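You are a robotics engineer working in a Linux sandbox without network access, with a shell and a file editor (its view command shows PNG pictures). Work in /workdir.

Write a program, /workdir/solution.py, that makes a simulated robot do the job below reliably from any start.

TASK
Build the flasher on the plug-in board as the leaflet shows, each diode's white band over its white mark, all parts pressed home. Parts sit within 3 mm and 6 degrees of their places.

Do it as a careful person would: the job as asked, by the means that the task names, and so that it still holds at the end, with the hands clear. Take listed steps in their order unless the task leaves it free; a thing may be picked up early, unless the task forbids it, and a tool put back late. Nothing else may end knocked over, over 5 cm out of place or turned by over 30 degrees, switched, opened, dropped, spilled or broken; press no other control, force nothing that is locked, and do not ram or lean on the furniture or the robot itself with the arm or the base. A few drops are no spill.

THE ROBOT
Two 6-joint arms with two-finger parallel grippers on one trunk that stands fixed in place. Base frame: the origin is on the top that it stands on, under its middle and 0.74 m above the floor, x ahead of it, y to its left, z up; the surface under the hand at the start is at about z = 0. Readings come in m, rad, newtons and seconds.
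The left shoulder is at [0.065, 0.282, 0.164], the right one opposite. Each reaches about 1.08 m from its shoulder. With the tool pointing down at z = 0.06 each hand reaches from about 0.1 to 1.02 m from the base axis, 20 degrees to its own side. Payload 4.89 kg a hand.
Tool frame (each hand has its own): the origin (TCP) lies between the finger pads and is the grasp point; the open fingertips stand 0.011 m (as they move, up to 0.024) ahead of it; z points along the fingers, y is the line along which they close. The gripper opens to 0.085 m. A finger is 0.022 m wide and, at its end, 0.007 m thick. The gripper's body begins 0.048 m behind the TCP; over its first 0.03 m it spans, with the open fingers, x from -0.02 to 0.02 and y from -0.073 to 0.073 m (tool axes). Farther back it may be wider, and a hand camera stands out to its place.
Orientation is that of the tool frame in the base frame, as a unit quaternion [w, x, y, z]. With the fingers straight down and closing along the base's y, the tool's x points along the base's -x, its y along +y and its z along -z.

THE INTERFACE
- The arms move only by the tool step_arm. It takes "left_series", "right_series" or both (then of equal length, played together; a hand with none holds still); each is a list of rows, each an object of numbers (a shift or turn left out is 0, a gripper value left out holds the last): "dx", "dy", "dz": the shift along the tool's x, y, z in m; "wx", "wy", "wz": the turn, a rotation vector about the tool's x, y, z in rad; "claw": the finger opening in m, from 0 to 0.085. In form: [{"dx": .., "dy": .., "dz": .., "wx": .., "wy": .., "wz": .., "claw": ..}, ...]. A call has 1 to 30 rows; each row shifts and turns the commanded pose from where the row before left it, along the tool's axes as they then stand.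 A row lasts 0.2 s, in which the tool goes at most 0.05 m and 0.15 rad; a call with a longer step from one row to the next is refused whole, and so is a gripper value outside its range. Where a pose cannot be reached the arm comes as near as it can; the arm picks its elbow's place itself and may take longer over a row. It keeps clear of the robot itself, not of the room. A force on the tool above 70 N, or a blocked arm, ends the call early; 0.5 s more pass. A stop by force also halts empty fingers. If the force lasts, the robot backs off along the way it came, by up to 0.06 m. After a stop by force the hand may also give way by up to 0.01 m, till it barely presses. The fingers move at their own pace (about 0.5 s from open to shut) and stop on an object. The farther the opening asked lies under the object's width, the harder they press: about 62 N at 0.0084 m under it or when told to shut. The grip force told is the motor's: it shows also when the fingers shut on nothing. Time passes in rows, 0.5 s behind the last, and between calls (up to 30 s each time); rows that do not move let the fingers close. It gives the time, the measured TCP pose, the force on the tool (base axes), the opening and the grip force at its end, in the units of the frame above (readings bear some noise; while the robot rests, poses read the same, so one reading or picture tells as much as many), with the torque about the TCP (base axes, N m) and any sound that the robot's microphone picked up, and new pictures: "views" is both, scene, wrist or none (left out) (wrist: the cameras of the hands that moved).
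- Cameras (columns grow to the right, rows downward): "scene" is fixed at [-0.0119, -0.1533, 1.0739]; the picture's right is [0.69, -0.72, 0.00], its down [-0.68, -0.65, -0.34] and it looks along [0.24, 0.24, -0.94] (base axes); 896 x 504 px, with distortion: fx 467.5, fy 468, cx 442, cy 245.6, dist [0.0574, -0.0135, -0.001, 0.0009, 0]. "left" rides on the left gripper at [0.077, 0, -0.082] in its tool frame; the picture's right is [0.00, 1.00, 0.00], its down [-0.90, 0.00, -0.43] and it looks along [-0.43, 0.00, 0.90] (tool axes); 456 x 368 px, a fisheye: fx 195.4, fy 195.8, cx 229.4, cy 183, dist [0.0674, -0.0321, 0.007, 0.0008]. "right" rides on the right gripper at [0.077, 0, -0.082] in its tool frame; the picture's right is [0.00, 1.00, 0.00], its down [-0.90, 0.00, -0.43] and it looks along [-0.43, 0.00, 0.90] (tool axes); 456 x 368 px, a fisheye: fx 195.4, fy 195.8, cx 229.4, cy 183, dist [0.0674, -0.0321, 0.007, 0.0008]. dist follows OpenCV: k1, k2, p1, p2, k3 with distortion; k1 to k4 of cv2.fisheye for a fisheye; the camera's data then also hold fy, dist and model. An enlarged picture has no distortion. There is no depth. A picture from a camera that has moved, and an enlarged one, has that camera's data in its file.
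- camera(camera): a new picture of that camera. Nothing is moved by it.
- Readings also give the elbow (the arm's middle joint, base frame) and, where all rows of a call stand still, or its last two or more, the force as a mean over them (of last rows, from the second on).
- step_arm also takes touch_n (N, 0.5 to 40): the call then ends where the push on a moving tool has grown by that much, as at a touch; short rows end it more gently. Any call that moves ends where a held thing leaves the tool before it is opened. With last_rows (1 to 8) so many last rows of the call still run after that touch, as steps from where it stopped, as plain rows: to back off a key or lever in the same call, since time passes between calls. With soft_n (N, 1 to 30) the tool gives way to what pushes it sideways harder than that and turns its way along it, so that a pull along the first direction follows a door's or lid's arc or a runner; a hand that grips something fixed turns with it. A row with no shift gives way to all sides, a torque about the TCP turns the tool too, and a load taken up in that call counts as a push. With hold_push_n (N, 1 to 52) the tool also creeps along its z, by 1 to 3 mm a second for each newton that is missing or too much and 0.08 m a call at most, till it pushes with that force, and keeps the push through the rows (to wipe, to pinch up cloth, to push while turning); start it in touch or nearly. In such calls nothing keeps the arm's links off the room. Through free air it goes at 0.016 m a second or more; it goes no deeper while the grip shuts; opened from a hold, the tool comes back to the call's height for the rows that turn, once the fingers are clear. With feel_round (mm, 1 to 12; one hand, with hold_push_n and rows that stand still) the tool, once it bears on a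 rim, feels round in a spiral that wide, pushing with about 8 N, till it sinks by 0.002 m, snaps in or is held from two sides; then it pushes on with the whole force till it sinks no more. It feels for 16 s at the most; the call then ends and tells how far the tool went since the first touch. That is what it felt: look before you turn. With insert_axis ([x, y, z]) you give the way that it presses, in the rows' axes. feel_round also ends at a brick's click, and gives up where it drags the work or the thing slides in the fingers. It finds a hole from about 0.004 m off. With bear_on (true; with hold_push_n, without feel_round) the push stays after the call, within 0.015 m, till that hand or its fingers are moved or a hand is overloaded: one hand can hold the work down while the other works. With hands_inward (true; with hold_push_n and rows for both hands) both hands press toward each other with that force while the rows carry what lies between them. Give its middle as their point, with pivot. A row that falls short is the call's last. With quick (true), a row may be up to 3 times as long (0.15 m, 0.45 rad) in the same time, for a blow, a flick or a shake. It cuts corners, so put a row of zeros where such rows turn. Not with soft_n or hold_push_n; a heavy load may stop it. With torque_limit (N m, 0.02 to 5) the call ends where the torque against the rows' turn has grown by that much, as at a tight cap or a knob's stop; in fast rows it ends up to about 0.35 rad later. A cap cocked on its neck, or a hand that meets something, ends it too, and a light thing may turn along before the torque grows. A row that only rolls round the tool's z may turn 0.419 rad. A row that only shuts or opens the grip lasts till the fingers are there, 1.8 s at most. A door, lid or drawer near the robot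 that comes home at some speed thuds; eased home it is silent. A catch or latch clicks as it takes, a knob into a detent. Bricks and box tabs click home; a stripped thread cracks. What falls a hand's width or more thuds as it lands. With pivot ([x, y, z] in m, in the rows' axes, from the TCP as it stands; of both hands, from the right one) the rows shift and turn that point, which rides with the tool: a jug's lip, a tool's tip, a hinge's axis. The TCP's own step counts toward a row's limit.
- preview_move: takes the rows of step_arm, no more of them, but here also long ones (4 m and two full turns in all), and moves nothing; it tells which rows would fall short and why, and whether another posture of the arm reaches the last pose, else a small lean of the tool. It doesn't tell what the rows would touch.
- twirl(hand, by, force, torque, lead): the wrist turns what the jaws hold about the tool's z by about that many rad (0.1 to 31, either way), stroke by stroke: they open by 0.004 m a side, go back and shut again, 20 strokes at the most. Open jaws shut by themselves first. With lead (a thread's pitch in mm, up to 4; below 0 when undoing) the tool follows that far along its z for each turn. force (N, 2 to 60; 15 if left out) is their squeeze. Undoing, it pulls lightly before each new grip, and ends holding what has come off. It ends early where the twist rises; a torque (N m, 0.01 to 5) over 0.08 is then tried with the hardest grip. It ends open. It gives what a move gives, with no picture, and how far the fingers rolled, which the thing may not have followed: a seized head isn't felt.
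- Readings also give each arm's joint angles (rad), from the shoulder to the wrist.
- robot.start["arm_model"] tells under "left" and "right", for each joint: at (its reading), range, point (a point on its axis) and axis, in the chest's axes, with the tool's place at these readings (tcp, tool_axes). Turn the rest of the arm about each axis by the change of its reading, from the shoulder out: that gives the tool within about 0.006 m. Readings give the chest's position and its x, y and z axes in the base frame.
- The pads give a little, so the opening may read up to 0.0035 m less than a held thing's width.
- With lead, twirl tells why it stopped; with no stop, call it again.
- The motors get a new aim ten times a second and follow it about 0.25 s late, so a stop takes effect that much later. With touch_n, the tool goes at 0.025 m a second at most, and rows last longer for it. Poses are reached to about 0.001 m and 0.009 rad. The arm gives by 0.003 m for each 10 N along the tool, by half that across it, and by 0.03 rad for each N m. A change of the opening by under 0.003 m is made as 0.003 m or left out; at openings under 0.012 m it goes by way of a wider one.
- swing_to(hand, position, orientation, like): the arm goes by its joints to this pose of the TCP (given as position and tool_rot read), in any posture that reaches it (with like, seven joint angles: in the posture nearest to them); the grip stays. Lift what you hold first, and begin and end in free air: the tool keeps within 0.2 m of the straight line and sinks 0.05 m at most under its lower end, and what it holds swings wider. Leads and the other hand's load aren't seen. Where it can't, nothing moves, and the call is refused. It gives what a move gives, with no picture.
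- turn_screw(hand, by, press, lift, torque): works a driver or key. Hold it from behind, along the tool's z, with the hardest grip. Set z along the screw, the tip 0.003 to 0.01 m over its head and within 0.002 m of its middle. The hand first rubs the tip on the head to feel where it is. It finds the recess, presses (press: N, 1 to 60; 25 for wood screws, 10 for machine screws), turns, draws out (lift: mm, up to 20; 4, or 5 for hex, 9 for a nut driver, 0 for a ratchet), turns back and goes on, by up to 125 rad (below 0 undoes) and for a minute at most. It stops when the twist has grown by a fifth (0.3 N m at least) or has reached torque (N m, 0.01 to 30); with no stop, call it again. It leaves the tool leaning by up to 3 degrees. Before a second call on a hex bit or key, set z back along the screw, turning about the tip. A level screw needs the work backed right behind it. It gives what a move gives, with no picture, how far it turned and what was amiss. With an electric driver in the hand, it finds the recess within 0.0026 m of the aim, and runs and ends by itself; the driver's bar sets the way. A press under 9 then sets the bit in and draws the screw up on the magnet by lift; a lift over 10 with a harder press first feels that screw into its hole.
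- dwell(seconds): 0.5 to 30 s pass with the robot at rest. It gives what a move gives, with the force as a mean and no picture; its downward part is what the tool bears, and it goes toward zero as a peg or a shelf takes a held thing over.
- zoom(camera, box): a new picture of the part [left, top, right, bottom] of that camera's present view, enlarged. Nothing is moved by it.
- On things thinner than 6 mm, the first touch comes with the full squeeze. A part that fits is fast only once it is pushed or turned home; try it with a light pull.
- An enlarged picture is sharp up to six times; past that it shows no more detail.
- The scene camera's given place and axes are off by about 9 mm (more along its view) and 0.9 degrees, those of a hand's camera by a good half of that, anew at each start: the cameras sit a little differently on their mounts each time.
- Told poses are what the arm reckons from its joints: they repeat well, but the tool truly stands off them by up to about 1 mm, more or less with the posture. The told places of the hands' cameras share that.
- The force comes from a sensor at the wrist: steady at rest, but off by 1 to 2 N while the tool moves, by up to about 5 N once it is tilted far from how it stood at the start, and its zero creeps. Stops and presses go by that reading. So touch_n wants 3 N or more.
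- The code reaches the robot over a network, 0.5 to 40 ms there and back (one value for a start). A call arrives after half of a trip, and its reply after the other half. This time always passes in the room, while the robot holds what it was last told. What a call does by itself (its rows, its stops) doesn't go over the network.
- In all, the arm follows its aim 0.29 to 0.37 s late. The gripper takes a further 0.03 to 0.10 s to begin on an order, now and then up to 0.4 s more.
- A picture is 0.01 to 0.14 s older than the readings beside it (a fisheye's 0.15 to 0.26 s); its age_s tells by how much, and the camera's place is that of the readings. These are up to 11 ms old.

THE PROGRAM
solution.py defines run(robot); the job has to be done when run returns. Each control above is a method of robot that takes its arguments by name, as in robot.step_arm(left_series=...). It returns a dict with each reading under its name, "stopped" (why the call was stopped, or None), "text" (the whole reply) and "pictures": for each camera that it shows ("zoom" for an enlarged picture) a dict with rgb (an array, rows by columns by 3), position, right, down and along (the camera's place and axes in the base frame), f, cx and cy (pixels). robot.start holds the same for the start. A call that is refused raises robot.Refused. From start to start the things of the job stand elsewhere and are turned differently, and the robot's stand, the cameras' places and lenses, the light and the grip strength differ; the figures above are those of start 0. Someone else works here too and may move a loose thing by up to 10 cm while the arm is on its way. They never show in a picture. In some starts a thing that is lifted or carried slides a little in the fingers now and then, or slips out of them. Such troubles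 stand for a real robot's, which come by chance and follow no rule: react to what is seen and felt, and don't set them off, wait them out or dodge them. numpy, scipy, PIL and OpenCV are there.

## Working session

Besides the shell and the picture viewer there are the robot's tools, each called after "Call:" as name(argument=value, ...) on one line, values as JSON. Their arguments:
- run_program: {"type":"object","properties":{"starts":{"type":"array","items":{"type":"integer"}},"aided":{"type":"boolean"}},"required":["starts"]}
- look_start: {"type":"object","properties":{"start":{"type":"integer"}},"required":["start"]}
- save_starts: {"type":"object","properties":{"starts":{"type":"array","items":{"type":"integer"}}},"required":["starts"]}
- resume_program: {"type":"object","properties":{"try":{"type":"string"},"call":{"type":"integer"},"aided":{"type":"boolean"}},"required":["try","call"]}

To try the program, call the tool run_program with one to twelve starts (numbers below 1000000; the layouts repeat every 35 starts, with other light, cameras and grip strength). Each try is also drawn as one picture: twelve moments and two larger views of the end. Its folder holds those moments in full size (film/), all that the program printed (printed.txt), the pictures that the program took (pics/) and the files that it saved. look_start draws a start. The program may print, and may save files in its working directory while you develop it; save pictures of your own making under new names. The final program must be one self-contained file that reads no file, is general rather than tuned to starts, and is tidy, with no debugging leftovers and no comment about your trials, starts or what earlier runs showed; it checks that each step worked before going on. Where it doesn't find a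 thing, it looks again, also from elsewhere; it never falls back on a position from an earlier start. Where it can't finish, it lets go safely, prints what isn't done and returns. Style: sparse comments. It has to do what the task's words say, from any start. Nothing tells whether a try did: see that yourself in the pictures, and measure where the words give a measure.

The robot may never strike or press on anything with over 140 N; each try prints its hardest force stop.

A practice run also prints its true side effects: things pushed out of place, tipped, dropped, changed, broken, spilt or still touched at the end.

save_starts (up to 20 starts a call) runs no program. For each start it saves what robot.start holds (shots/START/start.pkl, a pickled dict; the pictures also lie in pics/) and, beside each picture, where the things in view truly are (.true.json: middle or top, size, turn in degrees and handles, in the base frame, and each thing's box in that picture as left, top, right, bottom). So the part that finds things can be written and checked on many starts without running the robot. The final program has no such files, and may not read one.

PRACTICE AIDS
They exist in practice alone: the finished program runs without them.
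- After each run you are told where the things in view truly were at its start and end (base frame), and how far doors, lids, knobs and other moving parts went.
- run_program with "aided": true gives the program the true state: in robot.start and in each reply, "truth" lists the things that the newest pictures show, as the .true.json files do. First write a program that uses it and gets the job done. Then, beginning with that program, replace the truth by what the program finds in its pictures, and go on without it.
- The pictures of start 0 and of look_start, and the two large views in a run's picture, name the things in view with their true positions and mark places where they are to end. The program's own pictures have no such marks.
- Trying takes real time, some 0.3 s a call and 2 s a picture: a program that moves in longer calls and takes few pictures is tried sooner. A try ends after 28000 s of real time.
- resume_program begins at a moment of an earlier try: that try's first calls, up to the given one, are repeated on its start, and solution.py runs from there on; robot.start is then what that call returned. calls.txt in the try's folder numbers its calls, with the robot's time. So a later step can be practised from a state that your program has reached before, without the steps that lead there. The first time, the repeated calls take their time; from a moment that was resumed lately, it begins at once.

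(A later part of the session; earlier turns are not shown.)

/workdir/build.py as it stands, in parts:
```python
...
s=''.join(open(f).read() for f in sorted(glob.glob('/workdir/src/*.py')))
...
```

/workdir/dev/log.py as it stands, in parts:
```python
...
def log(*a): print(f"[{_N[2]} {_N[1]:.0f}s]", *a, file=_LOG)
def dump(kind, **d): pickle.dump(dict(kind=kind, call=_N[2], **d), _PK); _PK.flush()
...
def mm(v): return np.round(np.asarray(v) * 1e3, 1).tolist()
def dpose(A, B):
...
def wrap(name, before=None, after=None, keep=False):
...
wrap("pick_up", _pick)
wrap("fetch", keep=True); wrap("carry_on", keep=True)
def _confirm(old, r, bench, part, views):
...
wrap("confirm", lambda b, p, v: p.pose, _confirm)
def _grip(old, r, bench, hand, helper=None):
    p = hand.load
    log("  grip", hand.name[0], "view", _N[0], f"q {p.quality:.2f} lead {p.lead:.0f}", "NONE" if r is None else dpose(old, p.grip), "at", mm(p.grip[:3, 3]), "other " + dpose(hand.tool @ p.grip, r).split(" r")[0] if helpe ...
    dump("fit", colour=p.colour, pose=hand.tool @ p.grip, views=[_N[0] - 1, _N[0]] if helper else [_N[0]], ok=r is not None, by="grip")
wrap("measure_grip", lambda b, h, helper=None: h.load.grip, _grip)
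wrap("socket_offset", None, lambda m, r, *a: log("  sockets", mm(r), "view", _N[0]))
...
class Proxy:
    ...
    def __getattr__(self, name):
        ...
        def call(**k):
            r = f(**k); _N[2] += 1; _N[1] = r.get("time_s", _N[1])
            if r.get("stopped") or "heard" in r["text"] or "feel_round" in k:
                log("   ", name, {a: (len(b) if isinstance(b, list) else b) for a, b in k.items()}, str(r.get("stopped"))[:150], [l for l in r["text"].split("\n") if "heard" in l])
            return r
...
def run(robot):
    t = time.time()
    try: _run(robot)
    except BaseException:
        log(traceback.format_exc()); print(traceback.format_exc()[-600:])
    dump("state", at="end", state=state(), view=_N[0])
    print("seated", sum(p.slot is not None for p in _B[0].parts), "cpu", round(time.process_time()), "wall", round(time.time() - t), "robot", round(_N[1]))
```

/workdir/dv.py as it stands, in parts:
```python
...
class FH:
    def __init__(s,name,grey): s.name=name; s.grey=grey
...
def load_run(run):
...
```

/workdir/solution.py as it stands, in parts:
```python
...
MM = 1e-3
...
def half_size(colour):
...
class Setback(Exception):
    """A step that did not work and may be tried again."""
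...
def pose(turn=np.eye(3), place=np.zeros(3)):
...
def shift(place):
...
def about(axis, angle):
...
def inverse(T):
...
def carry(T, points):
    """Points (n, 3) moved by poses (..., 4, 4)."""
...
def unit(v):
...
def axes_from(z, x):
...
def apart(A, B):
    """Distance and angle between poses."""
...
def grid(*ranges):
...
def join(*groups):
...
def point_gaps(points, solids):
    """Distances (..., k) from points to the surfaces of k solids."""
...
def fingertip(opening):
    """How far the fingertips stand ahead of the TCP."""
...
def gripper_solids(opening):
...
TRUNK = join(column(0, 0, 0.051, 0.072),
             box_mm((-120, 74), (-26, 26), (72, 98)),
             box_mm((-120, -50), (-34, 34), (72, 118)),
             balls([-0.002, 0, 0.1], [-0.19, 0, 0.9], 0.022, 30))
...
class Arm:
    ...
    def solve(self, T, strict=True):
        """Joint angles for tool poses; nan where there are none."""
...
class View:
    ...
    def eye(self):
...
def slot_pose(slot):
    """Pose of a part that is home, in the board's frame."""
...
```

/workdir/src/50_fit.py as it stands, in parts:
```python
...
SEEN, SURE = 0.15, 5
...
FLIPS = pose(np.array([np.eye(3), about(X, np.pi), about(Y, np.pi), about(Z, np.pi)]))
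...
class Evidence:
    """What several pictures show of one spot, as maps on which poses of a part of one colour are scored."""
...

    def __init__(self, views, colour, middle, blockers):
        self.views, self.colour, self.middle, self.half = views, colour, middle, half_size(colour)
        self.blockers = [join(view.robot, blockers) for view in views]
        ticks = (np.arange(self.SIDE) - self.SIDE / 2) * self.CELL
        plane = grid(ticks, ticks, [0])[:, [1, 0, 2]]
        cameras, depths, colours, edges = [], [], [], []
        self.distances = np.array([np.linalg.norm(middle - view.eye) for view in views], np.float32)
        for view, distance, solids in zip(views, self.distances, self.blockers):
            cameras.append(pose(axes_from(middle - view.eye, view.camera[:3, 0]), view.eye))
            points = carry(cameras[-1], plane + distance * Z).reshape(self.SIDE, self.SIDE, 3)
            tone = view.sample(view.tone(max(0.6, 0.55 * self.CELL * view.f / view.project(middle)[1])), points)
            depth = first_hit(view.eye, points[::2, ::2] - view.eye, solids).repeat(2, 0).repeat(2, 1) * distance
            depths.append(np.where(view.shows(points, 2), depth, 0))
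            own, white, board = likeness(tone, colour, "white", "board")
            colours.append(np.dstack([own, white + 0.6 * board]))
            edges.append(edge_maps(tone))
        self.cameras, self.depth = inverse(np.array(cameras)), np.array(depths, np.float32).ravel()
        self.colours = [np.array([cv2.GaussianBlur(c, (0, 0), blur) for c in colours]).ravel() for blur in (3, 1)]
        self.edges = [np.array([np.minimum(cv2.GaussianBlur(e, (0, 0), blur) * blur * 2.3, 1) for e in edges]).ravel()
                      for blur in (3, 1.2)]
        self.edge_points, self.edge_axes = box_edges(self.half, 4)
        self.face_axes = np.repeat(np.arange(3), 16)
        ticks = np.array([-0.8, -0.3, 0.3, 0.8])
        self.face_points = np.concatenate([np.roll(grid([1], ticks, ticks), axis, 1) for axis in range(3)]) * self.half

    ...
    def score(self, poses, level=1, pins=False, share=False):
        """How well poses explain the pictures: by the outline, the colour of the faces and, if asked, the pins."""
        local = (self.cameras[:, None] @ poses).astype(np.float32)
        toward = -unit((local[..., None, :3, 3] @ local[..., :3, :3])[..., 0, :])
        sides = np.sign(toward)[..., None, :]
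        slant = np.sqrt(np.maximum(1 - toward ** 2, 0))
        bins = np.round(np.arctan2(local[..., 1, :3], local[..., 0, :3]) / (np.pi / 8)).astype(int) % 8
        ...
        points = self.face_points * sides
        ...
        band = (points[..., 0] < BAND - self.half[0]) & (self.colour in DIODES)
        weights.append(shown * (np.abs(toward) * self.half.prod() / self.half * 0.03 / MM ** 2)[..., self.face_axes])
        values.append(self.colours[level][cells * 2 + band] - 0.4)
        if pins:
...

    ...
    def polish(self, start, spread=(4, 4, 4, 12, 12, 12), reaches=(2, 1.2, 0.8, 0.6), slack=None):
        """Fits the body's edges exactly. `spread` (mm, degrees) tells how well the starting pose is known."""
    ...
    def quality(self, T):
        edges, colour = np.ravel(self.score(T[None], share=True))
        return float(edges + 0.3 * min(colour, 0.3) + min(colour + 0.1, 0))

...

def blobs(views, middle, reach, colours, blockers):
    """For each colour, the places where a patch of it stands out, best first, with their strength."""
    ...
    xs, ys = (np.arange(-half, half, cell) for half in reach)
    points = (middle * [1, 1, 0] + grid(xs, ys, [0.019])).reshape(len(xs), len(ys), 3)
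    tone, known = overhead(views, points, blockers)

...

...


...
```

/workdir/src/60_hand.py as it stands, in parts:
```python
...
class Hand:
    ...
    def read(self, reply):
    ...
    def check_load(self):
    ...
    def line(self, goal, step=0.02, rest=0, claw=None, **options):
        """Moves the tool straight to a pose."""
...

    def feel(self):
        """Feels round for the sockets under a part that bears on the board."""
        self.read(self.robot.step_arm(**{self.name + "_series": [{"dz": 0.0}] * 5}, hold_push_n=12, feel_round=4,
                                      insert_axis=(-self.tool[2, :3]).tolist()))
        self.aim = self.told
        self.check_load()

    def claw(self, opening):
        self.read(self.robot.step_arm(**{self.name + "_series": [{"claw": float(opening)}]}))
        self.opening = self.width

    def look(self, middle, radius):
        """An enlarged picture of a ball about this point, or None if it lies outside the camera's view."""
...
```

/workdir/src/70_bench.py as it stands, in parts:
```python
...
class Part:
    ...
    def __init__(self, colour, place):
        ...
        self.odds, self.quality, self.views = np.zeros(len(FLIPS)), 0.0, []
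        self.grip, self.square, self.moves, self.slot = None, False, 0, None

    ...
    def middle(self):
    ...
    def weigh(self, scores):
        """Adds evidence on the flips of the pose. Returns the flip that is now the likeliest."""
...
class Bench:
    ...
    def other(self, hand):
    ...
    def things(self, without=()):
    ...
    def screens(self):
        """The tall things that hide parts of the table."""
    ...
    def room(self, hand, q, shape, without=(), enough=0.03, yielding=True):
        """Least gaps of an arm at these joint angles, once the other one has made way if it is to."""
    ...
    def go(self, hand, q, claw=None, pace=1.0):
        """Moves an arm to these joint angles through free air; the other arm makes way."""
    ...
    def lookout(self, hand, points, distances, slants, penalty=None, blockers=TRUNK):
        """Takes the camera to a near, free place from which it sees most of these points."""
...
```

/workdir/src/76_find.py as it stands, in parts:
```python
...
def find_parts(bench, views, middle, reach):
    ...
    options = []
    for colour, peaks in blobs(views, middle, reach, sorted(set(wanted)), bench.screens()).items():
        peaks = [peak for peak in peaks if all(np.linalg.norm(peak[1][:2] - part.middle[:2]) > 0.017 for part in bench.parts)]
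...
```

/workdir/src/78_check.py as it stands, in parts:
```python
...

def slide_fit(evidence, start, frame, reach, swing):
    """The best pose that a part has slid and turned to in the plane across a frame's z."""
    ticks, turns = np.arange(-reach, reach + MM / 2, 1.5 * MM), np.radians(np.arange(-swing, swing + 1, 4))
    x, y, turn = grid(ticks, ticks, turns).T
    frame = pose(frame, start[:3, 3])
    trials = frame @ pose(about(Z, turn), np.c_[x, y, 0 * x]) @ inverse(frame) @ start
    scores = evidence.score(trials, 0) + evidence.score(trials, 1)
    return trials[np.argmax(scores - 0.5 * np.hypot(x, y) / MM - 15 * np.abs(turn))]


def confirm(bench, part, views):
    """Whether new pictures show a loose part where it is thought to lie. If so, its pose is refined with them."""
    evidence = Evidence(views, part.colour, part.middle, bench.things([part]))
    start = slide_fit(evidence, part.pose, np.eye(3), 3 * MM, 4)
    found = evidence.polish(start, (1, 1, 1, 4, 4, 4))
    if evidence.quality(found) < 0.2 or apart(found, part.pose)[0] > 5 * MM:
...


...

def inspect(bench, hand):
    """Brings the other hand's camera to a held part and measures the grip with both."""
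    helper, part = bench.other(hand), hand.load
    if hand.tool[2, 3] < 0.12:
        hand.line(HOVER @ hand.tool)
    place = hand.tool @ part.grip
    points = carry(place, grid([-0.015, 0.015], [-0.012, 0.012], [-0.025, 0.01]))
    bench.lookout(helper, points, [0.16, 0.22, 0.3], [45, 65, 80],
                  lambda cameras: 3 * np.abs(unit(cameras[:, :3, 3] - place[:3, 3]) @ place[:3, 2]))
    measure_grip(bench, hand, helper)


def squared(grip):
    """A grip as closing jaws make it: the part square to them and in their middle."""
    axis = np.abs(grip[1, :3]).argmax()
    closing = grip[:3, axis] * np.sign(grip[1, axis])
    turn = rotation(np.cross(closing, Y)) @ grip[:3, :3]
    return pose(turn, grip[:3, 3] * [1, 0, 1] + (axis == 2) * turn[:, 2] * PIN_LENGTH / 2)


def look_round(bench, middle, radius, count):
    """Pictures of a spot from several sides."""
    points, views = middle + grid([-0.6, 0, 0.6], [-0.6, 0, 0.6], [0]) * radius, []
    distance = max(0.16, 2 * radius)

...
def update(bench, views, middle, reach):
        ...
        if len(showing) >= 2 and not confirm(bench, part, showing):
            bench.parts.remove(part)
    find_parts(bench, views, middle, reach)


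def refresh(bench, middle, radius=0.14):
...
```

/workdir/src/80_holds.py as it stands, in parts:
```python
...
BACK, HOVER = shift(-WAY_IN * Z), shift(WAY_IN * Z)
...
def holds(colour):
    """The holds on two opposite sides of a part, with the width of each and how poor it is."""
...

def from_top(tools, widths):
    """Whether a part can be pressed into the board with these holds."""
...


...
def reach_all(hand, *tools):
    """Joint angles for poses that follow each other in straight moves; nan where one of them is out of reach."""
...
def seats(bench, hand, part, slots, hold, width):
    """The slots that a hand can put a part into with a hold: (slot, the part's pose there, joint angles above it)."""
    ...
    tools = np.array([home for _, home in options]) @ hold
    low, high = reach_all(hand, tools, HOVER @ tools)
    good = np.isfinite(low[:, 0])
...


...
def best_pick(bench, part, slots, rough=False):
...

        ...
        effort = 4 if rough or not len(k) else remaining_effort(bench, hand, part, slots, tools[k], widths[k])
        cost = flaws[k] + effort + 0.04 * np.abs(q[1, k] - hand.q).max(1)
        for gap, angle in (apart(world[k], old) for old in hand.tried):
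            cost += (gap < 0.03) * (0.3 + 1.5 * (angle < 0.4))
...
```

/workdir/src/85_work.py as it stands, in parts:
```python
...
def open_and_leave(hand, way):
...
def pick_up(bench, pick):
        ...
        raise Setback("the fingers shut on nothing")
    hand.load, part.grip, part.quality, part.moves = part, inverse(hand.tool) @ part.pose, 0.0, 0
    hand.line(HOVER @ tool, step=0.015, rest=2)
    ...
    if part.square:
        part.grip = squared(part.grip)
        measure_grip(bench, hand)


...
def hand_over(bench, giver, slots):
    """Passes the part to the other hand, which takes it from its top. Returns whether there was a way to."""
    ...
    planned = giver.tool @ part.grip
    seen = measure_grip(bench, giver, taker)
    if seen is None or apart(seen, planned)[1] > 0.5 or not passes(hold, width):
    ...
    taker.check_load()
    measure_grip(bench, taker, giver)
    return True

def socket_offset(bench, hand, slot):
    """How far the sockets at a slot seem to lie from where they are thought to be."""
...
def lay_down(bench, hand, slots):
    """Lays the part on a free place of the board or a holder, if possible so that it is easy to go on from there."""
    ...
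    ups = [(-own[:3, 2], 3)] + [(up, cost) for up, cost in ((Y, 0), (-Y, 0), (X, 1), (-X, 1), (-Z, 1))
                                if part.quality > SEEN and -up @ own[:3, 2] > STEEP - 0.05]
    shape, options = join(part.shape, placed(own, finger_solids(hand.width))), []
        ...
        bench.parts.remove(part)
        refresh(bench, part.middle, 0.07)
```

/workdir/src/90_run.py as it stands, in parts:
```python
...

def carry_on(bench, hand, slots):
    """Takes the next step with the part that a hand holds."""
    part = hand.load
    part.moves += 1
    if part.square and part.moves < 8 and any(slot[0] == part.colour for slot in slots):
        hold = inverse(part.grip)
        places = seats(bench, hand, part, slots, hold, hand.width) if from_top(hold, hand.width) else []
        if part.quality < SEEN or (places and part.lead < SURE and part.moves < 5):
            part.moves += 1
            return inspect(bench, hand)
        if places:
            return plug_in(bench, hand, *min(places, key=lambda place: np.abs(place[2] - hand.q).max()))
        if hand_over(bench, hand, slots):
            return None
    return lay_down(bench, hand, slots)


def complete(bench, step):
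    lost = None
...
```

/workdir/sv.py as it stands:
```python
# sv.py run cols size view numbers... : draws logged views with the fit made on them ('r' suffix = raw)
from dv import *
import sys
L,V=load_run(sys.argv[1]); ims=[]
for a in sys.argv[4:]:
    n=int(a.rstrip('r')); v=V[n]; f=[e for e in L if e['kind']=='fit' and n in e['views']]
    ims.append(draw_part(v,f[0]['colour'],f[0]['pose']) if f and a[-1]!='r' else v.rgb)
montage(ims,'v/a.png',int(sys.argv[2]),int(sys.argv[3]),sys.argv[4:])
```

View /workdir/v/a.png

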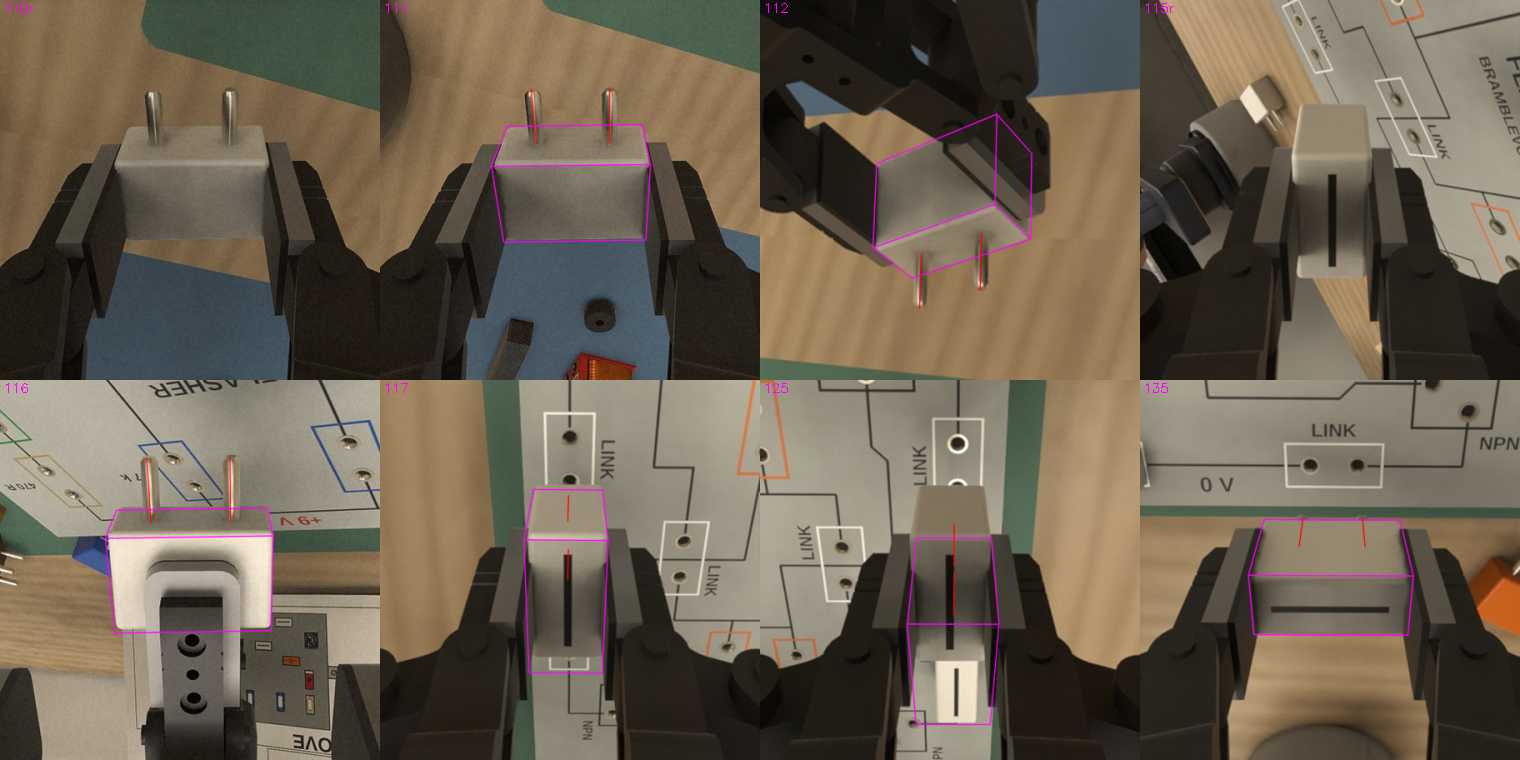

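```bash
cd /workdir && grep -v "step_arm\|cpu\|STOCK" runs/015_start22/log.txt | cut -c1-150 | head -44; python3 sv.py 015_start6 4 380 136r 137r 137 139 133 134 131 132
```

```text
[131 89s]   parts 13 [('ora', 0.67, 22), ('bla', 0.58, 21), ('blu', 0.52, 25), ('red', 0.5, 14), ('blu', 0.48, 22), ('ora', 0.5, 20), ('gre', 0.43, 25
[131 89s] PICK white right x cost 1.6 tilt 0 open 52 [62.0, 258.2, 9.0] up [-0. -1. -0.] lead 15
[133 106s]   confirm white True views [110] d[0.4, -0.0, 0.4] r[0.0, 0.2, 0.0] lead 31 
[138 113s]   grip r view 111 q 0.28 lead 39 d[1.1, -1.2, 1.6] r[-16.1, 0.1, -0.0] at [2.0, 1.1, 15.3] 
[138 113s] HANDOVER from right
[144 133s]   grip r view 113 q 0.19 lead 37 d[-1.2, 0.3, -1.2] r[16.7, -0.2, -0.1] at [0.8, -0.1, 15.2] other d[-0.5, 1.6, -0.5]
[151 140s]   grip l view 115 q 0.12 lead 37 NONE at [0.6, 0.0, 17.3] 
[151 140s] INSPECT
[155 144s]   grip l view 117 q 0.13 lead 37 NONE at [0.6, 0.0, 17.3] 
[155 144s] INSPECT
[158 146s]   grip l view 119 q 0.12 lead 37 NONE at [0.6, 0.0, 17.3] 
[158 146s] INSPECT
[161 147s]   grip l view 121 q 0.11 lead 37 NONE at [0.6, 0.0, 17.3] 
[161 147s] LAY left
[166 156s] REFRESH [404.4, -210.7, 48.1] 0.07
[173 166s]   parts 13
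[173 166s] PICK white left y cost 0.6 tilt 0 open 32 [405.3, -211.4, 48.0] up [-0.  0.  1.] lead 16
[175 171s]   confirm white True views [125] d[0.0, 0.0, 0.0] r[-0.0, 0.0, 0.0] lead 14 
[180 178s]   grip l view 126 q 0.20 lead 12 d[0.1, -0.0, 0.0] r[-0.0, 0.6, 0.0] at [0.2, 0.0, 18.3] 
[180 178s] PLUG left ('white', -96, -48, 90)
[182 182s]   grip l view 127 q 0.21 lead 12 d[0.1, -0.3, 1.0] r[0.0, -3.5, -0.1] at [0.3, 0.3, 17.2] 
[183 182s]   sockets [0.4, -0.3, -0.0] view 128
[191 196s] PICK white left x cost 1.7 tilt 0 open 52 [153.3, 2.3, 8.9] up [ 0. -1.  0.] lead 19
[193 199s]   confirm white True views [129] d[-0.1, -0.1, -0.0] r[0.0, 0.3, -0.0] lead 29 
[198 206s]   grip l view 130 q 0.12 lead 29 NONE at [-4.0, -0.0, 16.6] 
[198 206s] INSPECT
[202 212s]   grip l view 132 q 0.13 lead 29 NONE at [-4.0, -0.0, 16.6] 
[202 212s] INSPECT
[205 214s]   grip l view 134 q 0.13 lead 29 NONE at [-4.0, -0.0, 16.6] 
[205 214s] INSPECT
[208 216s]   grip l view 136 q 0.15 lead 34 d[-0.0, 0.5, 0.4] r[-0.9, 0.1, 0.0] at [-4.4, 0.0, 17.1] other d[-0.9, 0.1, -0.1]
[208 216s] HANDOVER from left
[212 224s]   grip l view 138 q 0.57 lead 32 d[-0.0, -0.7, -0.7] r[-0.2, 0.1, -0.1] at [-3.7, 0.0, 16.4] other d[-0.3, 0.2, 0.2]
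[219 231s]   grip r view 140 q 0.49 lead 30 d[0.0, 0.9, -0.5] r[0.0, 0.5, 0.2] at [-0.5, -0.9, 17.9] other d[0.0, 0.6, -0.1]
[219 231s] LAY right
[226 250s] REFRESH [354.3, 289.6, 48.2] 0.07
[232 259s]   parts 12
[232 259s] PICK white right x cost 1.9 tilt 0 open 52 [450.7, -115.7, 8.9] up [-0.  1. -0.] lead 28
[234 264s]   confirm white True views [144] d[-0.2, 0.0, 0.0] r[-0.0, 0.5, 0.0] lead 33 
[239 271s]   grip r view 145 q 0.58 lead 37 d[-0.0, 0.9, 0.5] r[3.7, -0.0, -0.0] at [-2.9, -0.0, 14.9] 
[239 271s] HANDOVER from right
[244 284s]   grip r view 147 q 0.38 lead 31 d[-0.1, -0.4, -0.7] r[-3.1, 0.0, 0.1] at [-3.6, 0.1, 15.2] other d[-1.0, -0.5, -0.0]
[251 291s]   grip l view 149 q 0.37 lead 25 d[0.5, 0.1, -0.0] r[-0.0, 0.4, -0.0] at [0.6, -0.1, 18.1] other d[0.2, 0.8, -0.6]
[251 291s] PLUG left ('white', -46, 0, 90)
```

View /workdir/v/a.png

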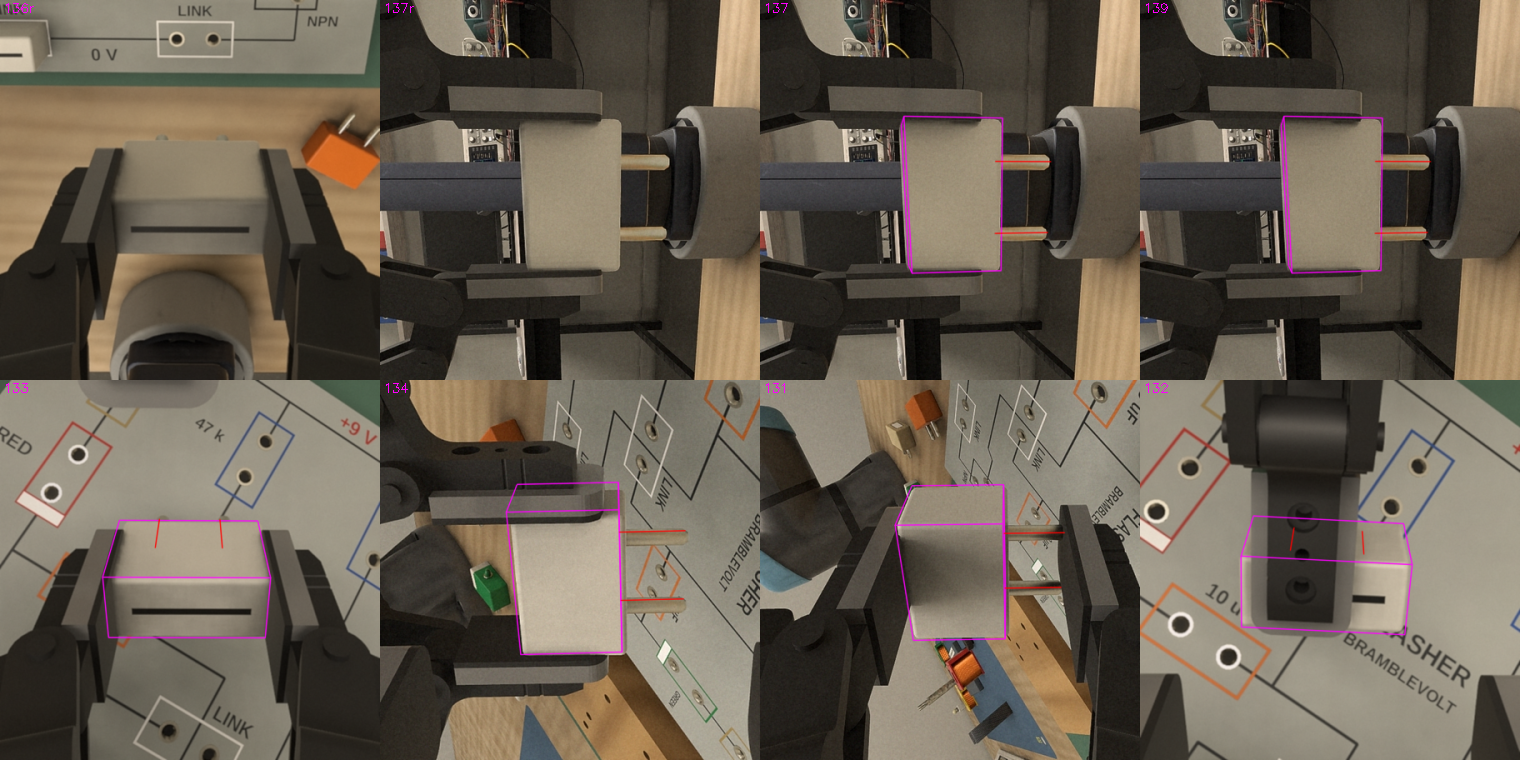

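```bash
cd /workdir && cat > ed.py <<'E'
def sub(f,a,b,n=1):
    f='/workdir/'+(f if '/' in f else 'src/'+f); s=open(f).read(); assert a in s,(f,a); open(f,'w').write(s.replace(a,b,n))
def put(f,name,new):
    """replaces a top-level def (or 'Class.method') by new text"""
    import ast
    f='/workdir/'+(f if '/' in f else 'src/'+f); s=open(f).read(); body=ast.parse(s).body
    for part in name.split('.'):
        node=next(n for n in body if getattr(n,'name',None)==part); body=node.body
    L=s.split('\n'); first=min([node.lineno]+[d.lineno for d in node.decorator_list])
    open(f,'w').write('\n'.join(L[:first-1]+new.strip('\n').split('\n')+L[node.end_lineno:]))
E
python3 - <<'E'
from ed import *
sub('50_fit.py','''    def __init__(self, views, colour, middle, blockers):
        self.views, self.colour, self.middle, self.half = views, colour, middle, half_size(colour)
''','''    def __init__(self, views, colour, middle, blockers, shaded=False):
        self.views, self.colour, self.middle, self.half = views, colour, middle, half_size(colour)
        self.shaded = shaded
''')
sub('50_fit.py','''        weights.append(shown * (np.abs(toward) * self.half.prod() / self.half * 0.03 / MM ** 2)[..., self.face_axes])
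''','''        worth = 0.03 * (not self.shaded or self.colour not in ("white", "beige", "black"))
        weights.append(shown * (np.abs(toward) * self.half.prod() / self.half * worth / MM ** 2)[..., self.face_axes])
''')
sub('50_fit.py','''        return float(edges + 0.3 * min(colour, 0.3) + min(colour + 0.1, 0))''','''        return float(edges if self.shaded else edges + 0.3 * min(colour, 0.3) + min(colour + 0.1, 0))''')
put('78_check.py','slide_fit','''
def slide_fit(evidence, start, frame, reach, swing):
    """The best pose that a part has slid and turned to in the plane across a frame's z, and what it gains."""
    ticks, turns = np.arange(-reach, reach + MM / 2, 1.5 * MM), np.radians(np.arange(-swing, swing + 1, 4))
    x, y, turn = grid(ticks, ticks, turns).T
    frame = pose(frame, start[:3, 3])
    trials = frame @ pose(about(Z, turn), np.c_[x, y, 0 * x]) @ inverse(frame) @ start
    scores = evidence.score(trials, 0) + evidence.score(trials, 1, True) - np.hypot(x, y) / MM - 25 * np.abs(turn)
    near = (np.hypot(x, y) < 1.6 * MM) & (np.abs(turn) < 0.01)
    return trials[scores.argmax()], scores.max() - scores[near].max()
''')
sub('78_check.py','3 * MM, 4)\n','3 * MM, 4)[0]\n')
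put('78_check.py','measure_grip','''
def grip_evidence(bench, hand, cameras):
    place = hand.tool @ hand.load.grip
    views = list(filter(None, [bench.look(one, place[:3, 3], 0.045) for one in cameras]))
    evidence = Evidence(views, hand.load.colour, place[:3, 3], bench.things(), shaded=True)
    return evidence, *slide_fit(evidence, place, hand.tool[:3, :3] @ about(X, np.pi / 2), 12 * MM, 24)


def has_slid(bench, hand):
    return grip_evidence(bench, hand, [hand])[2] > 3


def measure_grip(bench, hand):
    """Finds with both cameras how a part sits in the fingers. Returns its pose as the other hand has it, or None."""
    part = hand.load
    evidence, start, _ = grip_evidence(bench, hand, [hand, bench.other(hand)])
    part.measured = False
    if len(evidence.views) < 2:
        return None
    closing = np.eye(3)[np.abs(part.grip[1, :3]).argmax()]
    found = evidence.polish(start, np.r_[3 - 2.5 * closing, 0.5 + 6 * closing], slack=[0.05, 1.5])
    seen = evidence.polish(found, (2, 2, 2, 0.3, 0.3, 0.3), (2, 1.2, 0.6), [1.5, 0.05])
    part.quality = max(evidence.quality(T) for T in (found, seen))
    if part.quality < SEEN:
        return None
    flip = part.weigh(evidence.score(seen @ FLIPS, 1, True))
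    part.grip, part.measured = inverse(hand.tool) @ found @ flip, True
    return seen @ flip
''')
put('78_check.py','inspect','''
def inspect(bench, hand):
    """Brings the other hand's camera to a held part and measures the grip."""
    helper, part = bench.other(hand), hand.load

    def from_the_side():
        place = hand.tool @ part.grip
        points = carry(place, grid([-0.015, 0.015], [-0.012, 0.012], [-0.025, 0.01]))

        def penalty(cameras):
            toward = unit(cameras[:, :3, 3] - place[:3, 3])
            return (3 * np.abs(toward @ place[:3, 2]) + 3 * np.abs(np.abs(toward @ hand.tool[:3, 1]) - 0.7)
                    + 4 * (apart(cameras, helper.tool @ helper.mount)[0] < 0.05))

        bench.lookout(helper, points, [0.16, 0.22, 0.3], [45, 65, 80], penalty)

    try:
        from_the_side()
    except Setback:
        q = hand.arm.solve(pose(about(Z, np.arange(8) * np.pi / 4) @ about(Y, np.pi), bench.board[:3, 3] + 0.15 * Z))
        bench.go(hand, q[np.nanargmin(np.abs(q - hand.q).max(1))])
        from_the_side()
    measure_grip(bench, hand)
''')
sub('70_bench.py','self.grip, self.square, self.moves, self.slot = None, False, 0, None','self.grip, self.square, self.measured, self.moves, self.slot = None, False, False, 0, None')
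sub('85_work.py','hand.load, part.grip, part.quality, part.moves = part, inverse(hand.tool) @ part.pose, 0.0, 0','hand.load, part.grip, part.measured, part.moves = part, inverse(hand.tool) @ part.pose, False, 0')
sub('85_work.py','''        part.grip = squared(part.grip)
        measure_grip(bench, hand)
''','''        part.grip = squared(part.grip)
''')
sub('85_work.py','measure_grip(bench, giver, taker)','measure_grip(bench, giver)')
sub('85_work.py','measure_grip(bench, taker, giver)','measure_grip(bench, taker)')
sub('85_work.py','if part.quality > SEEN and -up','if part.square and -up')
sub('85_work.py','''        bench.parts.remove(part)
        refresh(bench, part.middle, 0.07)''','''        refresh(bench, part.middle, 0.07)''')
put('85_work.py','plug_in','''
def press(hand, seat):
    """Pushes ever harder toward a pose until something snaps in. Returns whether it did."""
    for depth in (0.007, 0.013, 0.018, 0.021):
        reply = hand.line(shift(-depth * Z) @ seat, step=0.004, rest=1)
        if "snap" in reply["text"] or reply["stopped"]:
            break
    hand.line(hand.tool, step=0.01, rest=1)
    return "snap" in reply["text"]


def press_home(bench, part):
    """Presses a plugged part down with shut fingers. Returns whether it then sits at its full depth."""
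    turns = about(Z, np.arange(4) * np.pi / 2) @ about(Y, np.pi)
    tools = bench.board @ slot_pose(part.slot) @ pose(turns, (half_size(part.colour)[2] + fingertip(0)) * Z)
    options = []
    for hand in bench.hands:
        for tool, low, high in zip(tools, *reach_all(hand, tools, HOVER @ tools)):
            if np.isfinite(low[0]) and bench.room(hand, [low, high], gripper_solids(0), [part]).min() > 4 * MM:
                options.append((np.abs(high - hand.q).max(), hand, tool, high))
    if not options:
        raise Setback("the part is out of reach")
    _, hand, tool, above = min(options, key=lambda option: option[0])
    bench.go(hand, above, claw=0)
    hand.line(shift(0.02 * Z) @ tool)
    hand.line(shift(-0.003 * Z) @ tool, step=0.004, touch_n=5)
    home = abs(hand.tool[2, 3] - tool[2, 3]) < 0.0135 and (press(hand, tool) or abs(hand.tool[2, 3] - tool[2, 3]) < 2 * MM)
    hand.line(HOVER @ tool, rest=1)
    return home


def plug_in(bench, hand, slot, home, above):
    part, moving = hand.load, np.abs(above - hand.q).max() > 0.1
    bench.go(hand, above, pace=0.8)
    if moving and part.moves < 5 and has_slid(bench, hand):
        part.measured = False
        return
    tool = shift(socket_offset(bench, hand, slot)) @ home @ inverse(part.grip)

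    def outside():
        return hand.tool[2, 3] - tool[2, 3] > 0.0128

    hand.line(shift(0.022 * Z) @ tool, step=0.015, rest=1)
    reply = hand.line(shift(0.005 * Z) @ tool, step=0.004, touch_n=7)
    if outside():
        hand.line(shift(-0.005 * Z) @ hand.tool, rest=1)
    if outside():
        reply = hand.feel()
    if outside():
        hand.line(HOVER @ tool, step=0.015)
        part.measured, part.odds = False, 0 * part.odds
        raise Setback("the pins missed their sockets")
    seat = shift((tool[2, 3] - hand.tool[2, 3]) * Z) @ hand.tool
    snapped = "snap" in reply["text"] or press(hand, seat)
    open_and_leave(hand, HOVER @ seat)
    part.slot, part.pose = slot, home
    if not snapped and not press_home(bench, part):
        bench.parts.remove(part)
        refresh(bench, part.middle, 0.07)
''')
put('60_hand.py','Hand.feel','''
    def feel(self):
        """Feels round for the sockets under a part that bears on the board."""
        reply = self.robot.step_arm(**{self.name + "_series": [{"dz": 0.0}] * 5}, hold_push_n=12, feel_round=4,
                                    insert_axis=(-self.tool[2, :3]).tolist())
        self.read(reply)
        self.aim = self.told
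        self.check_load()
        return reply
''')
put('90_run.py','carry_on','''
def carry_on(bench, hand, slots):
    """Takes the next step with the part that a hand holds."""
    part = hand.load
    part.moves += 1
    if part.square and part.moves < 8 and any(slot[0] == part.colour for slot in slots):
        hold = inverse(part.grip)
        places = seats(bench, hand, part, slots, hold, hand.width) if from_top(hold, hand.width) else []
        if places:
            slot, home, above = min(places, key=lambda place: np.abs(place[2] - hand.q).max())
            if (part.measured and part.lead > SURE) or part.moves > 5:
                return plug_in(bench, hand, slot, home, above)
            bench.go(hand, above, pace=0.8)
            return inspect(bench, hand)
        if hand_over(bench, hand, slots):
            return None
    return lay_down(bench, hand, slots)
''')
sub('80_holds.py','''        cost = flaws[k] + effort + 0.04 * np.abs(q[1, k] - hand.q).max(1)
''','''        cost = flaws[k] + effort + 0.04 * np.abs(q[1, k] - hand.q).max(1) + max(-hand.arm.side * part.middle[1], 0)
''')
put('80_holds.py','from_top','''
def from_top(tools, widths, slack=1.0):
    """Whether a part can be pressed into the board with these holds."""
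    tip = tools[..., :3, 3] + tools[..., :3, 2] * fingertip(widths)[..., None]
    return ((tools[..., 2, 2] < -np.cos(0.2 * slack)) & (np.hypot(tip[..., 0], tip[..., 1]) < 6 * MM * slack)
            & (tip[..., 2] > -(8 + 2 * slack) * MM) & (tip[..., 2] < (1 + 2 * slack) * MM))
''')
sub('90_run.py','from_top(hold, hand.width)','from_top(hold, hand.width, slack=2)')
sub('80_holds.py','low, high = reach_all(hand, tools, HOVER @ tools)','low, high = reach_all(hand, shift(0.004 * Z) @ tools, HOVER @ tools)')
# blobs on the ground's height
sub('50_fit.py','def blobs(views, middle, reach, colours, blockers):','def blobs(views, middle, reach, colours, ground, blockers):')
sub('50_fit.py','''    points = (middle * [1, 1, 0] + grid(xs, ys, [0.019])).reshape(len(xs), len(ys), 3)
''','''    points = middle * [1, 1, 0] + grid(xs, ys, [0.019])
    points[:, 2] += 0.024 * (point_gaps(points - 0.005 * Z, ground).min(1) < -4 * MM)
    points = points.reshape(len(xs), len(ys), 3)
''')
sub('76_find.py','sorted(set(wanted)), bench.screens())','sorted(set(wanted)), bench.things(bench.parts), bench.screens())')
sub('dev/log.py','''def _grip(old, r, bench, hand, helper=None):
    p = hand.load
''','''def _grip(old, r, bench, hand):
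    p = hand.load; helper = True
''')
sub('dev/log.py','lambda b, h, helper=None: h.load.grip, _grip)','''lambda b, h: h.load.grip, _grip)
def _ge(m, r, b, h, cams):
    dump("inhand", colour=h.load.colour, tool=h.tool, grip=h.load.grip, views=[v.n for v in r[0].views], things=b.things())
    if len(cams) == 1:
        log("  slid? view", _N[0], round(r[2], 1), dpose(h.tool @ h.load.grip, r[1])); dump("fit", colour=h.load.colour, pose=r[1], views=[_N[0]], by="slid")
wrap("grip_evidence", None, _ge)
def _seated(m, r, hand, seat):
    if hand.load:
        T = inverse(_B[0].board) @ hand.tool @ hand.load.grip
        log("  pressed", r, "off", mm(hand.tool[:3, 3] - seat[:3, 3]), "on board", mm(T[:3, 3]), "F", hand.force.round(1))
wrap("press", None, _seated)
wrap("press_home", lambda b, p: log("PRESS"), lambda m, r, *a: log("  ", r))''')
sub('dev/log.py','''            r = f(**k); _N[2] += 1;''','''            if _N[1] > LIMIT: raise TimeoutError("dev limit")
            r = f(**k); _N[2] += 1;''')
sub('dev/log.py','_B = []\n','_B = []; LIMIT = 1500\n')
sub('dev/log.py','''            if r.get("stopped") or "heard" in r["text"] or "feel_round" in k:''','''            if (r.get("stopped") and "as much as was asked" not in r["stopped"]) or ("heard" in r["text"] and "heard: snap\\n" not in r["text"] + "\\n") or "feel_round" in k:''')
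sub('dev/log.py','''    t = time.time()
    try: _run''','''    t = time.time(); dump("start", start=robot.start)
    try: _run''')
E
python3 build.py log; sed -i 's/LIMIT = 1500/LIMIT = 900/' solution.py
cat > t8.py <<'E'
# offline check of in-hand fits on logged views (old log format)
from dv import *
import sys
for run in sys.argv[1:]:
  L,V=load_run(run); out=[]
  for e in L:
    if e['kind']=='fit' and e['by']=='grip' and len(e['views'])==2 and e['views'][1]<230:
        vs=[V[n] for n in e['views']]; ev=Evidence(vs,e['colour'],e['pose'][:3,3],TRUNK,shaded=True)
        tool=vs[0].camera  # camera y,z lie in the sliding plane
        fr=axes_from(tool[:3,0],tool[:3,1]); s,g=slide_fit(ev,e['pose'],fr,12*MM,24)
        e1=Evidence(vs[:1],e['colour'],e['pose'][:3,3],TRUNK,shaded=True); g1=slide_fit(e1,e['pose'],fr,12*MM,24)[1]
        out.append(f"{e['views'][1]}: q{ev.quality(ev.polish(s,slack=[.05,1.5])):.2f} g{g:.0f}/{g1:.0f}")
  print(run,' | '.join(out))
E
python3 t8.py 015_start6 015_start22
```

```text
015_start6 112: q0.45 g0/0 | 114: q0.48 g0/0 | 116: q0.34 g0/0 | 122: q0.42 g0/0 | 124: q0.35 g0/6 | 132: q0.36 g1/6 | 134: q0.42 g0/0 | 137: q0.25 g8/25 | 139: q0.28 g8/22 | 141: q0.22 g7/22
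015_start22 113: q0.37 g0/0 | 115: q0.29 g0/0 | 117: q0.35 g0/12 | 119: q0.33 g0/12 | 121: q0.33 g0/3 | 132: q0.32 g0/0 | 134: q0.33 g0/0 | 136: q0.34 g0/0 | 138: q0.53 g0/0 | 140: q0.49 g0/0 | 147: q0.42 g8/0 | 149: q0.38 g0/5 | 152: q0.27 g0/1 | 154: q0.18 g0/1 | 156: q0.29 g0/2
```

Call:
run_program(starts=[6,22])

```text
start 6: the program ran to its end; ended at 594 s after 392 calls; force stops 0; side effects: none; picture: runs/016_start6/film.png
truly, at the start (base frame, m): white link plug middle [0.581, 0.35, 0.009], turned 35.0 degrees; beige resistor middle [0.484, 0.374, 0.009], turned -150.0 degrees; red diode middle [0.231, 0.397, 0.009], turned -112.0 degrees; orange capacitor middle [0.362, 0.439, 0.009], turned 104.0 degrees; blue resistor middle [0.509, 0.186, 0.021], turned 163.0 degrees; white link plug middle [0.096, 0.043, 0.009], turned -165.0 degrees; black transistor middle [0.489, 0.287, 0.015], turned -10.0 degrees; orange capacitor middle [0.162, -0.102, 0.009], turned -119.0 degrees; blue resistor middle [0.492, -0.105, 0.009], turned -67.0 degrees; green diode middle [0.139, -0.308, 0.009], turned -73.0 degrees; white link plug middle [0.225, -0.351, 0.009], turned 18.0 degrees; beige resistor middle [0.104, -0.212, 0.009], turned -52.0 degrees; black transistor middle [0.486, -0.196, 0.015], turned 55.0 degrees; flasher leaflet middle [0.641, 0.076, 0.133], turned -88.0 degrees; parts holder middle [0.33, 0.29, 0.01], turned -90.0 degrees; parts holder middle [0.33, -0.21, 0.01], turned -90.0 degrees
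truly, at the end (base frame, m): white link plug middle [0.234, -0.008, 0.028], turned 90.0 degrees; beige resistor middle [0.484, 0.374, 0.009], turned -150.0 degrees; red diode middle [0.231, 0.397, 0.009], turned -112.0 degrees; orange capacitor middle [0.312, -0.022, 0.028], turned 90.0 degrees; blue resistor middle [0.509, 0.186, 0.021], turned 163.0 degrees; white link plug middle [0.284, 0.04, 0.028], turned 90.0 degrees; black transistor middle [0.268, -0.054, 0.028], turned -90.0 degrees; orange capacitor middle [0.312, 0.102, 0.028], turned -90.0 degrees; blue resistor middle [0.492, -0.105, 0.009], turned -67.0 degrees; green diode middle [0.139, -0.308, 0.009], turned -73.0 degrees; white link plug middle [0.234, 0.088, 0.029], turned 90.0 degrees; beige resistor middle [0.104, -0.212, 0.009], turned -52.0 degrees; black transistor middle [0.268, 0.146, 0.028], turned -90.0 degrees; horseshoe core middle [0.43, -0.645, 0.036], turned -86.0 degrees; red coil middle [0.332, -0.67, 0.024], turned -96.0 degrees; thumb nut middle [0.305, -0.58, 0.007], turned -90.0 degrees
trying again: the fingers shut on nothing
trying again: the left arm found no way
trying again: the left arm found no way
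trying again: the left arm found no way
trying again: the left arm found no way
trying again: the left arm found no way
trying again: the left arm found no way
trying again: the left arm found no way
trying again: the left arm found no way
trying again: the left arm found no way
trying again: the left arm found no way
trying again: the left arm found no way
trying again: the left arm found no way
trying again: the left arm found no way
trying again: the left arm found no way
trying again: the left arm found no way
trying again: the left arm found no way
trying again: the left arm found no way
trying again: the left arm found no way
trying again: the left arm found no way
trying again: the left arm found no way
trying again: the left arm found no way
trying again: the left arm found no way
trying again: the left arm found no way
trying again: the left arm found no way
trying again: the left arm found no way
trying again: the left arm found no way
trying again: the left arm found no way
trying again: the left arm found no way
trying again: the left arm found no way
trying again: the left arm found no way
trying again: the left arm found no way
trying again: the left arm found no way
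trying again: the left arm found no way
trying again: the left arm found no way
trying again: the left arm found no way
trying again: the left arm found no way
trying again: the left arm found no way
trying again: the left arm found no way
trying again: the left arm found no way
trying again: the left arm found no way
trying again: the left arm found no way
trying again: the left arm found no way
trying again: the left arm found no way
trying again: the left arm found no way
trying again: the left arm found no way
trying again: the left arm found no way
trying again: the left arm found no way
trying again: the left arm found no way
trying again: the left arm found no way
trying again: the left arm found no way
seated 7 cpu 46 wall 516 robot 594

start 22: the program ran to its end; ended at 866 s after 542 calls; force stops 0; side effects: none; picture: runs/016_start22/film.png
truly, at the start (base frame, m): white link plug middle [0.158, 0.009, 0.009], turned -34.0 degrees; beige resistor middle [0.245, 0.419, 0.009], turned -108.0 degrees; red diode middle [0.363, 0.415, 0.009], turned -111.0 degrees; orange capacitor middle [0.37, 0.208, 0.019], turned 36.0 degrees; blue resistor middle [0.483, 0.208, 0.009], turned 12.0 degrees; white link plug middle [0.056, 0.26, 0.009], turned 83.0 degrees; black transistor middle [0.485, -0.006, 0.015], turned -48.0 degrees; orange capacitor middle [0.488, -0.185, 0.009], turned -130.0 degrees; blue resistor middle [0.255, -0.13, 0.009], turned 62.0 degrees; green diode middle [0.363, -0.341, 0.009], turned 128.0 degrees; white link plug middle [0.457, -0.12, 0.009], turned -134.0 degrees; beige resistor middle [0.076, -0.236, 0.009], turned -2.0 degrees; black transistor middle [0.223, -0.331, 0.015], turned -61.0 degrees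; flasher leaflet middle [0.642, 0.023, 0.133], turned -89.0 degrees; horseshoe core middle [0.43, -0.645, 0.036], turned -86.0 degrees; thumb nut middle [0.305, -0.58, 0.007], turned -90.0 degrees
truly, at the end (base frame, m): white link plug middle [0.234, 0.088, 0.028], turned -90.0 degrees; beige resistor middle [0.245, 0.419, 0.009], turned -108.0 degrees; red diode middle [0.348, 0.14, 0.029], turned -90.0 degrees; orange capacitor middle [0.312, -0.022, 0.028], turned -90.0 degrees; blue resistor middle [0.398, 0.005, 0.028], turned 90.0 degrees; white link plug middle [0.234, -0.008, 0.028], turned 90.0 degrees; black transistor middle [0.268, 0.146, 0.028], turned -90.0 degrees; orange capacitor middle [0.312, 0.102, 0.028], turned -90.0 degrees; blue resistor middle [0.398, 0.075, 0.028], turned 90.0 degrees; green diode middle [0.348, -0.06, 0.028], turned -90.0 degrees; white link plug middle [0.284, 0.04, 0.028], turned -90.0 degrees; beige resistor middle [0.398, -0.06, 0.028], turned 90.0 degrees; black transistor middle [0.268, -0.054, 0.028], turned -90.0 degrees; horseshoe core middle [0.43, -0.645, 0.036], turned -86.0 degrees; red coil middle [0.332, -0.67, 0.024], turned -96.0 degrees; thumb nut middle [0.305, -0.58, 0.007], turned -90.0 degrees
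trying again: the red diode is not where it was
trying again: the fingers met something
trying again: the fingers met something
trying again: the right arm found no way
trying again: the right arm found no way
trying again: the right arm found no way
trying again: the right arm found no way
trying again: the right arm found no way
trying again: the right arm found no way
trying again: the right arm found no way
trying again: the right arm found no way
trying again: the right arm found no way
trying again: the right arm found no way
trying again: the right arm found no way
trying again: the right arm found no way
trying again: the right arm found no way
trying again: the right arm found no way
trying again: the right arm found no way
trying again: the right arm found no way
trying again: the right arm found no way
trying again: the right arm found no way
trying again: the right arm found no way
trying again: the right arm found no way
trying again: the right arm found no way
trying again: the right arm found no way
trying again: the right arm found no way
trying again: the right arm found no way
trying again: the right arm found no way
trying again: the right arm found no way
trying again: the right arm found no way
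trying again: the right arm found no way
trying again: the right arm found no way
trying again: the right arm found no way
trying again: the right arm found no way
trying again: the right arm found no way
trying again: the right arm found no way
trying again: the right arm found no way
trying again: the right arm found no way
trying again: the right arm found no way
trying again: the right arm found no way
trying again: the right arm found no way
trying again: the right arm found no way
trying again: the right arm found no way
trying again: the right arm found no way
trying again: the right arm found no way
trying again: the right arm found no way
trying again: the right arm found no way
trying again: the right arm found no way
trying again: the right arm found no way
seated 12 cpu 40 wall 711 robot 866
```

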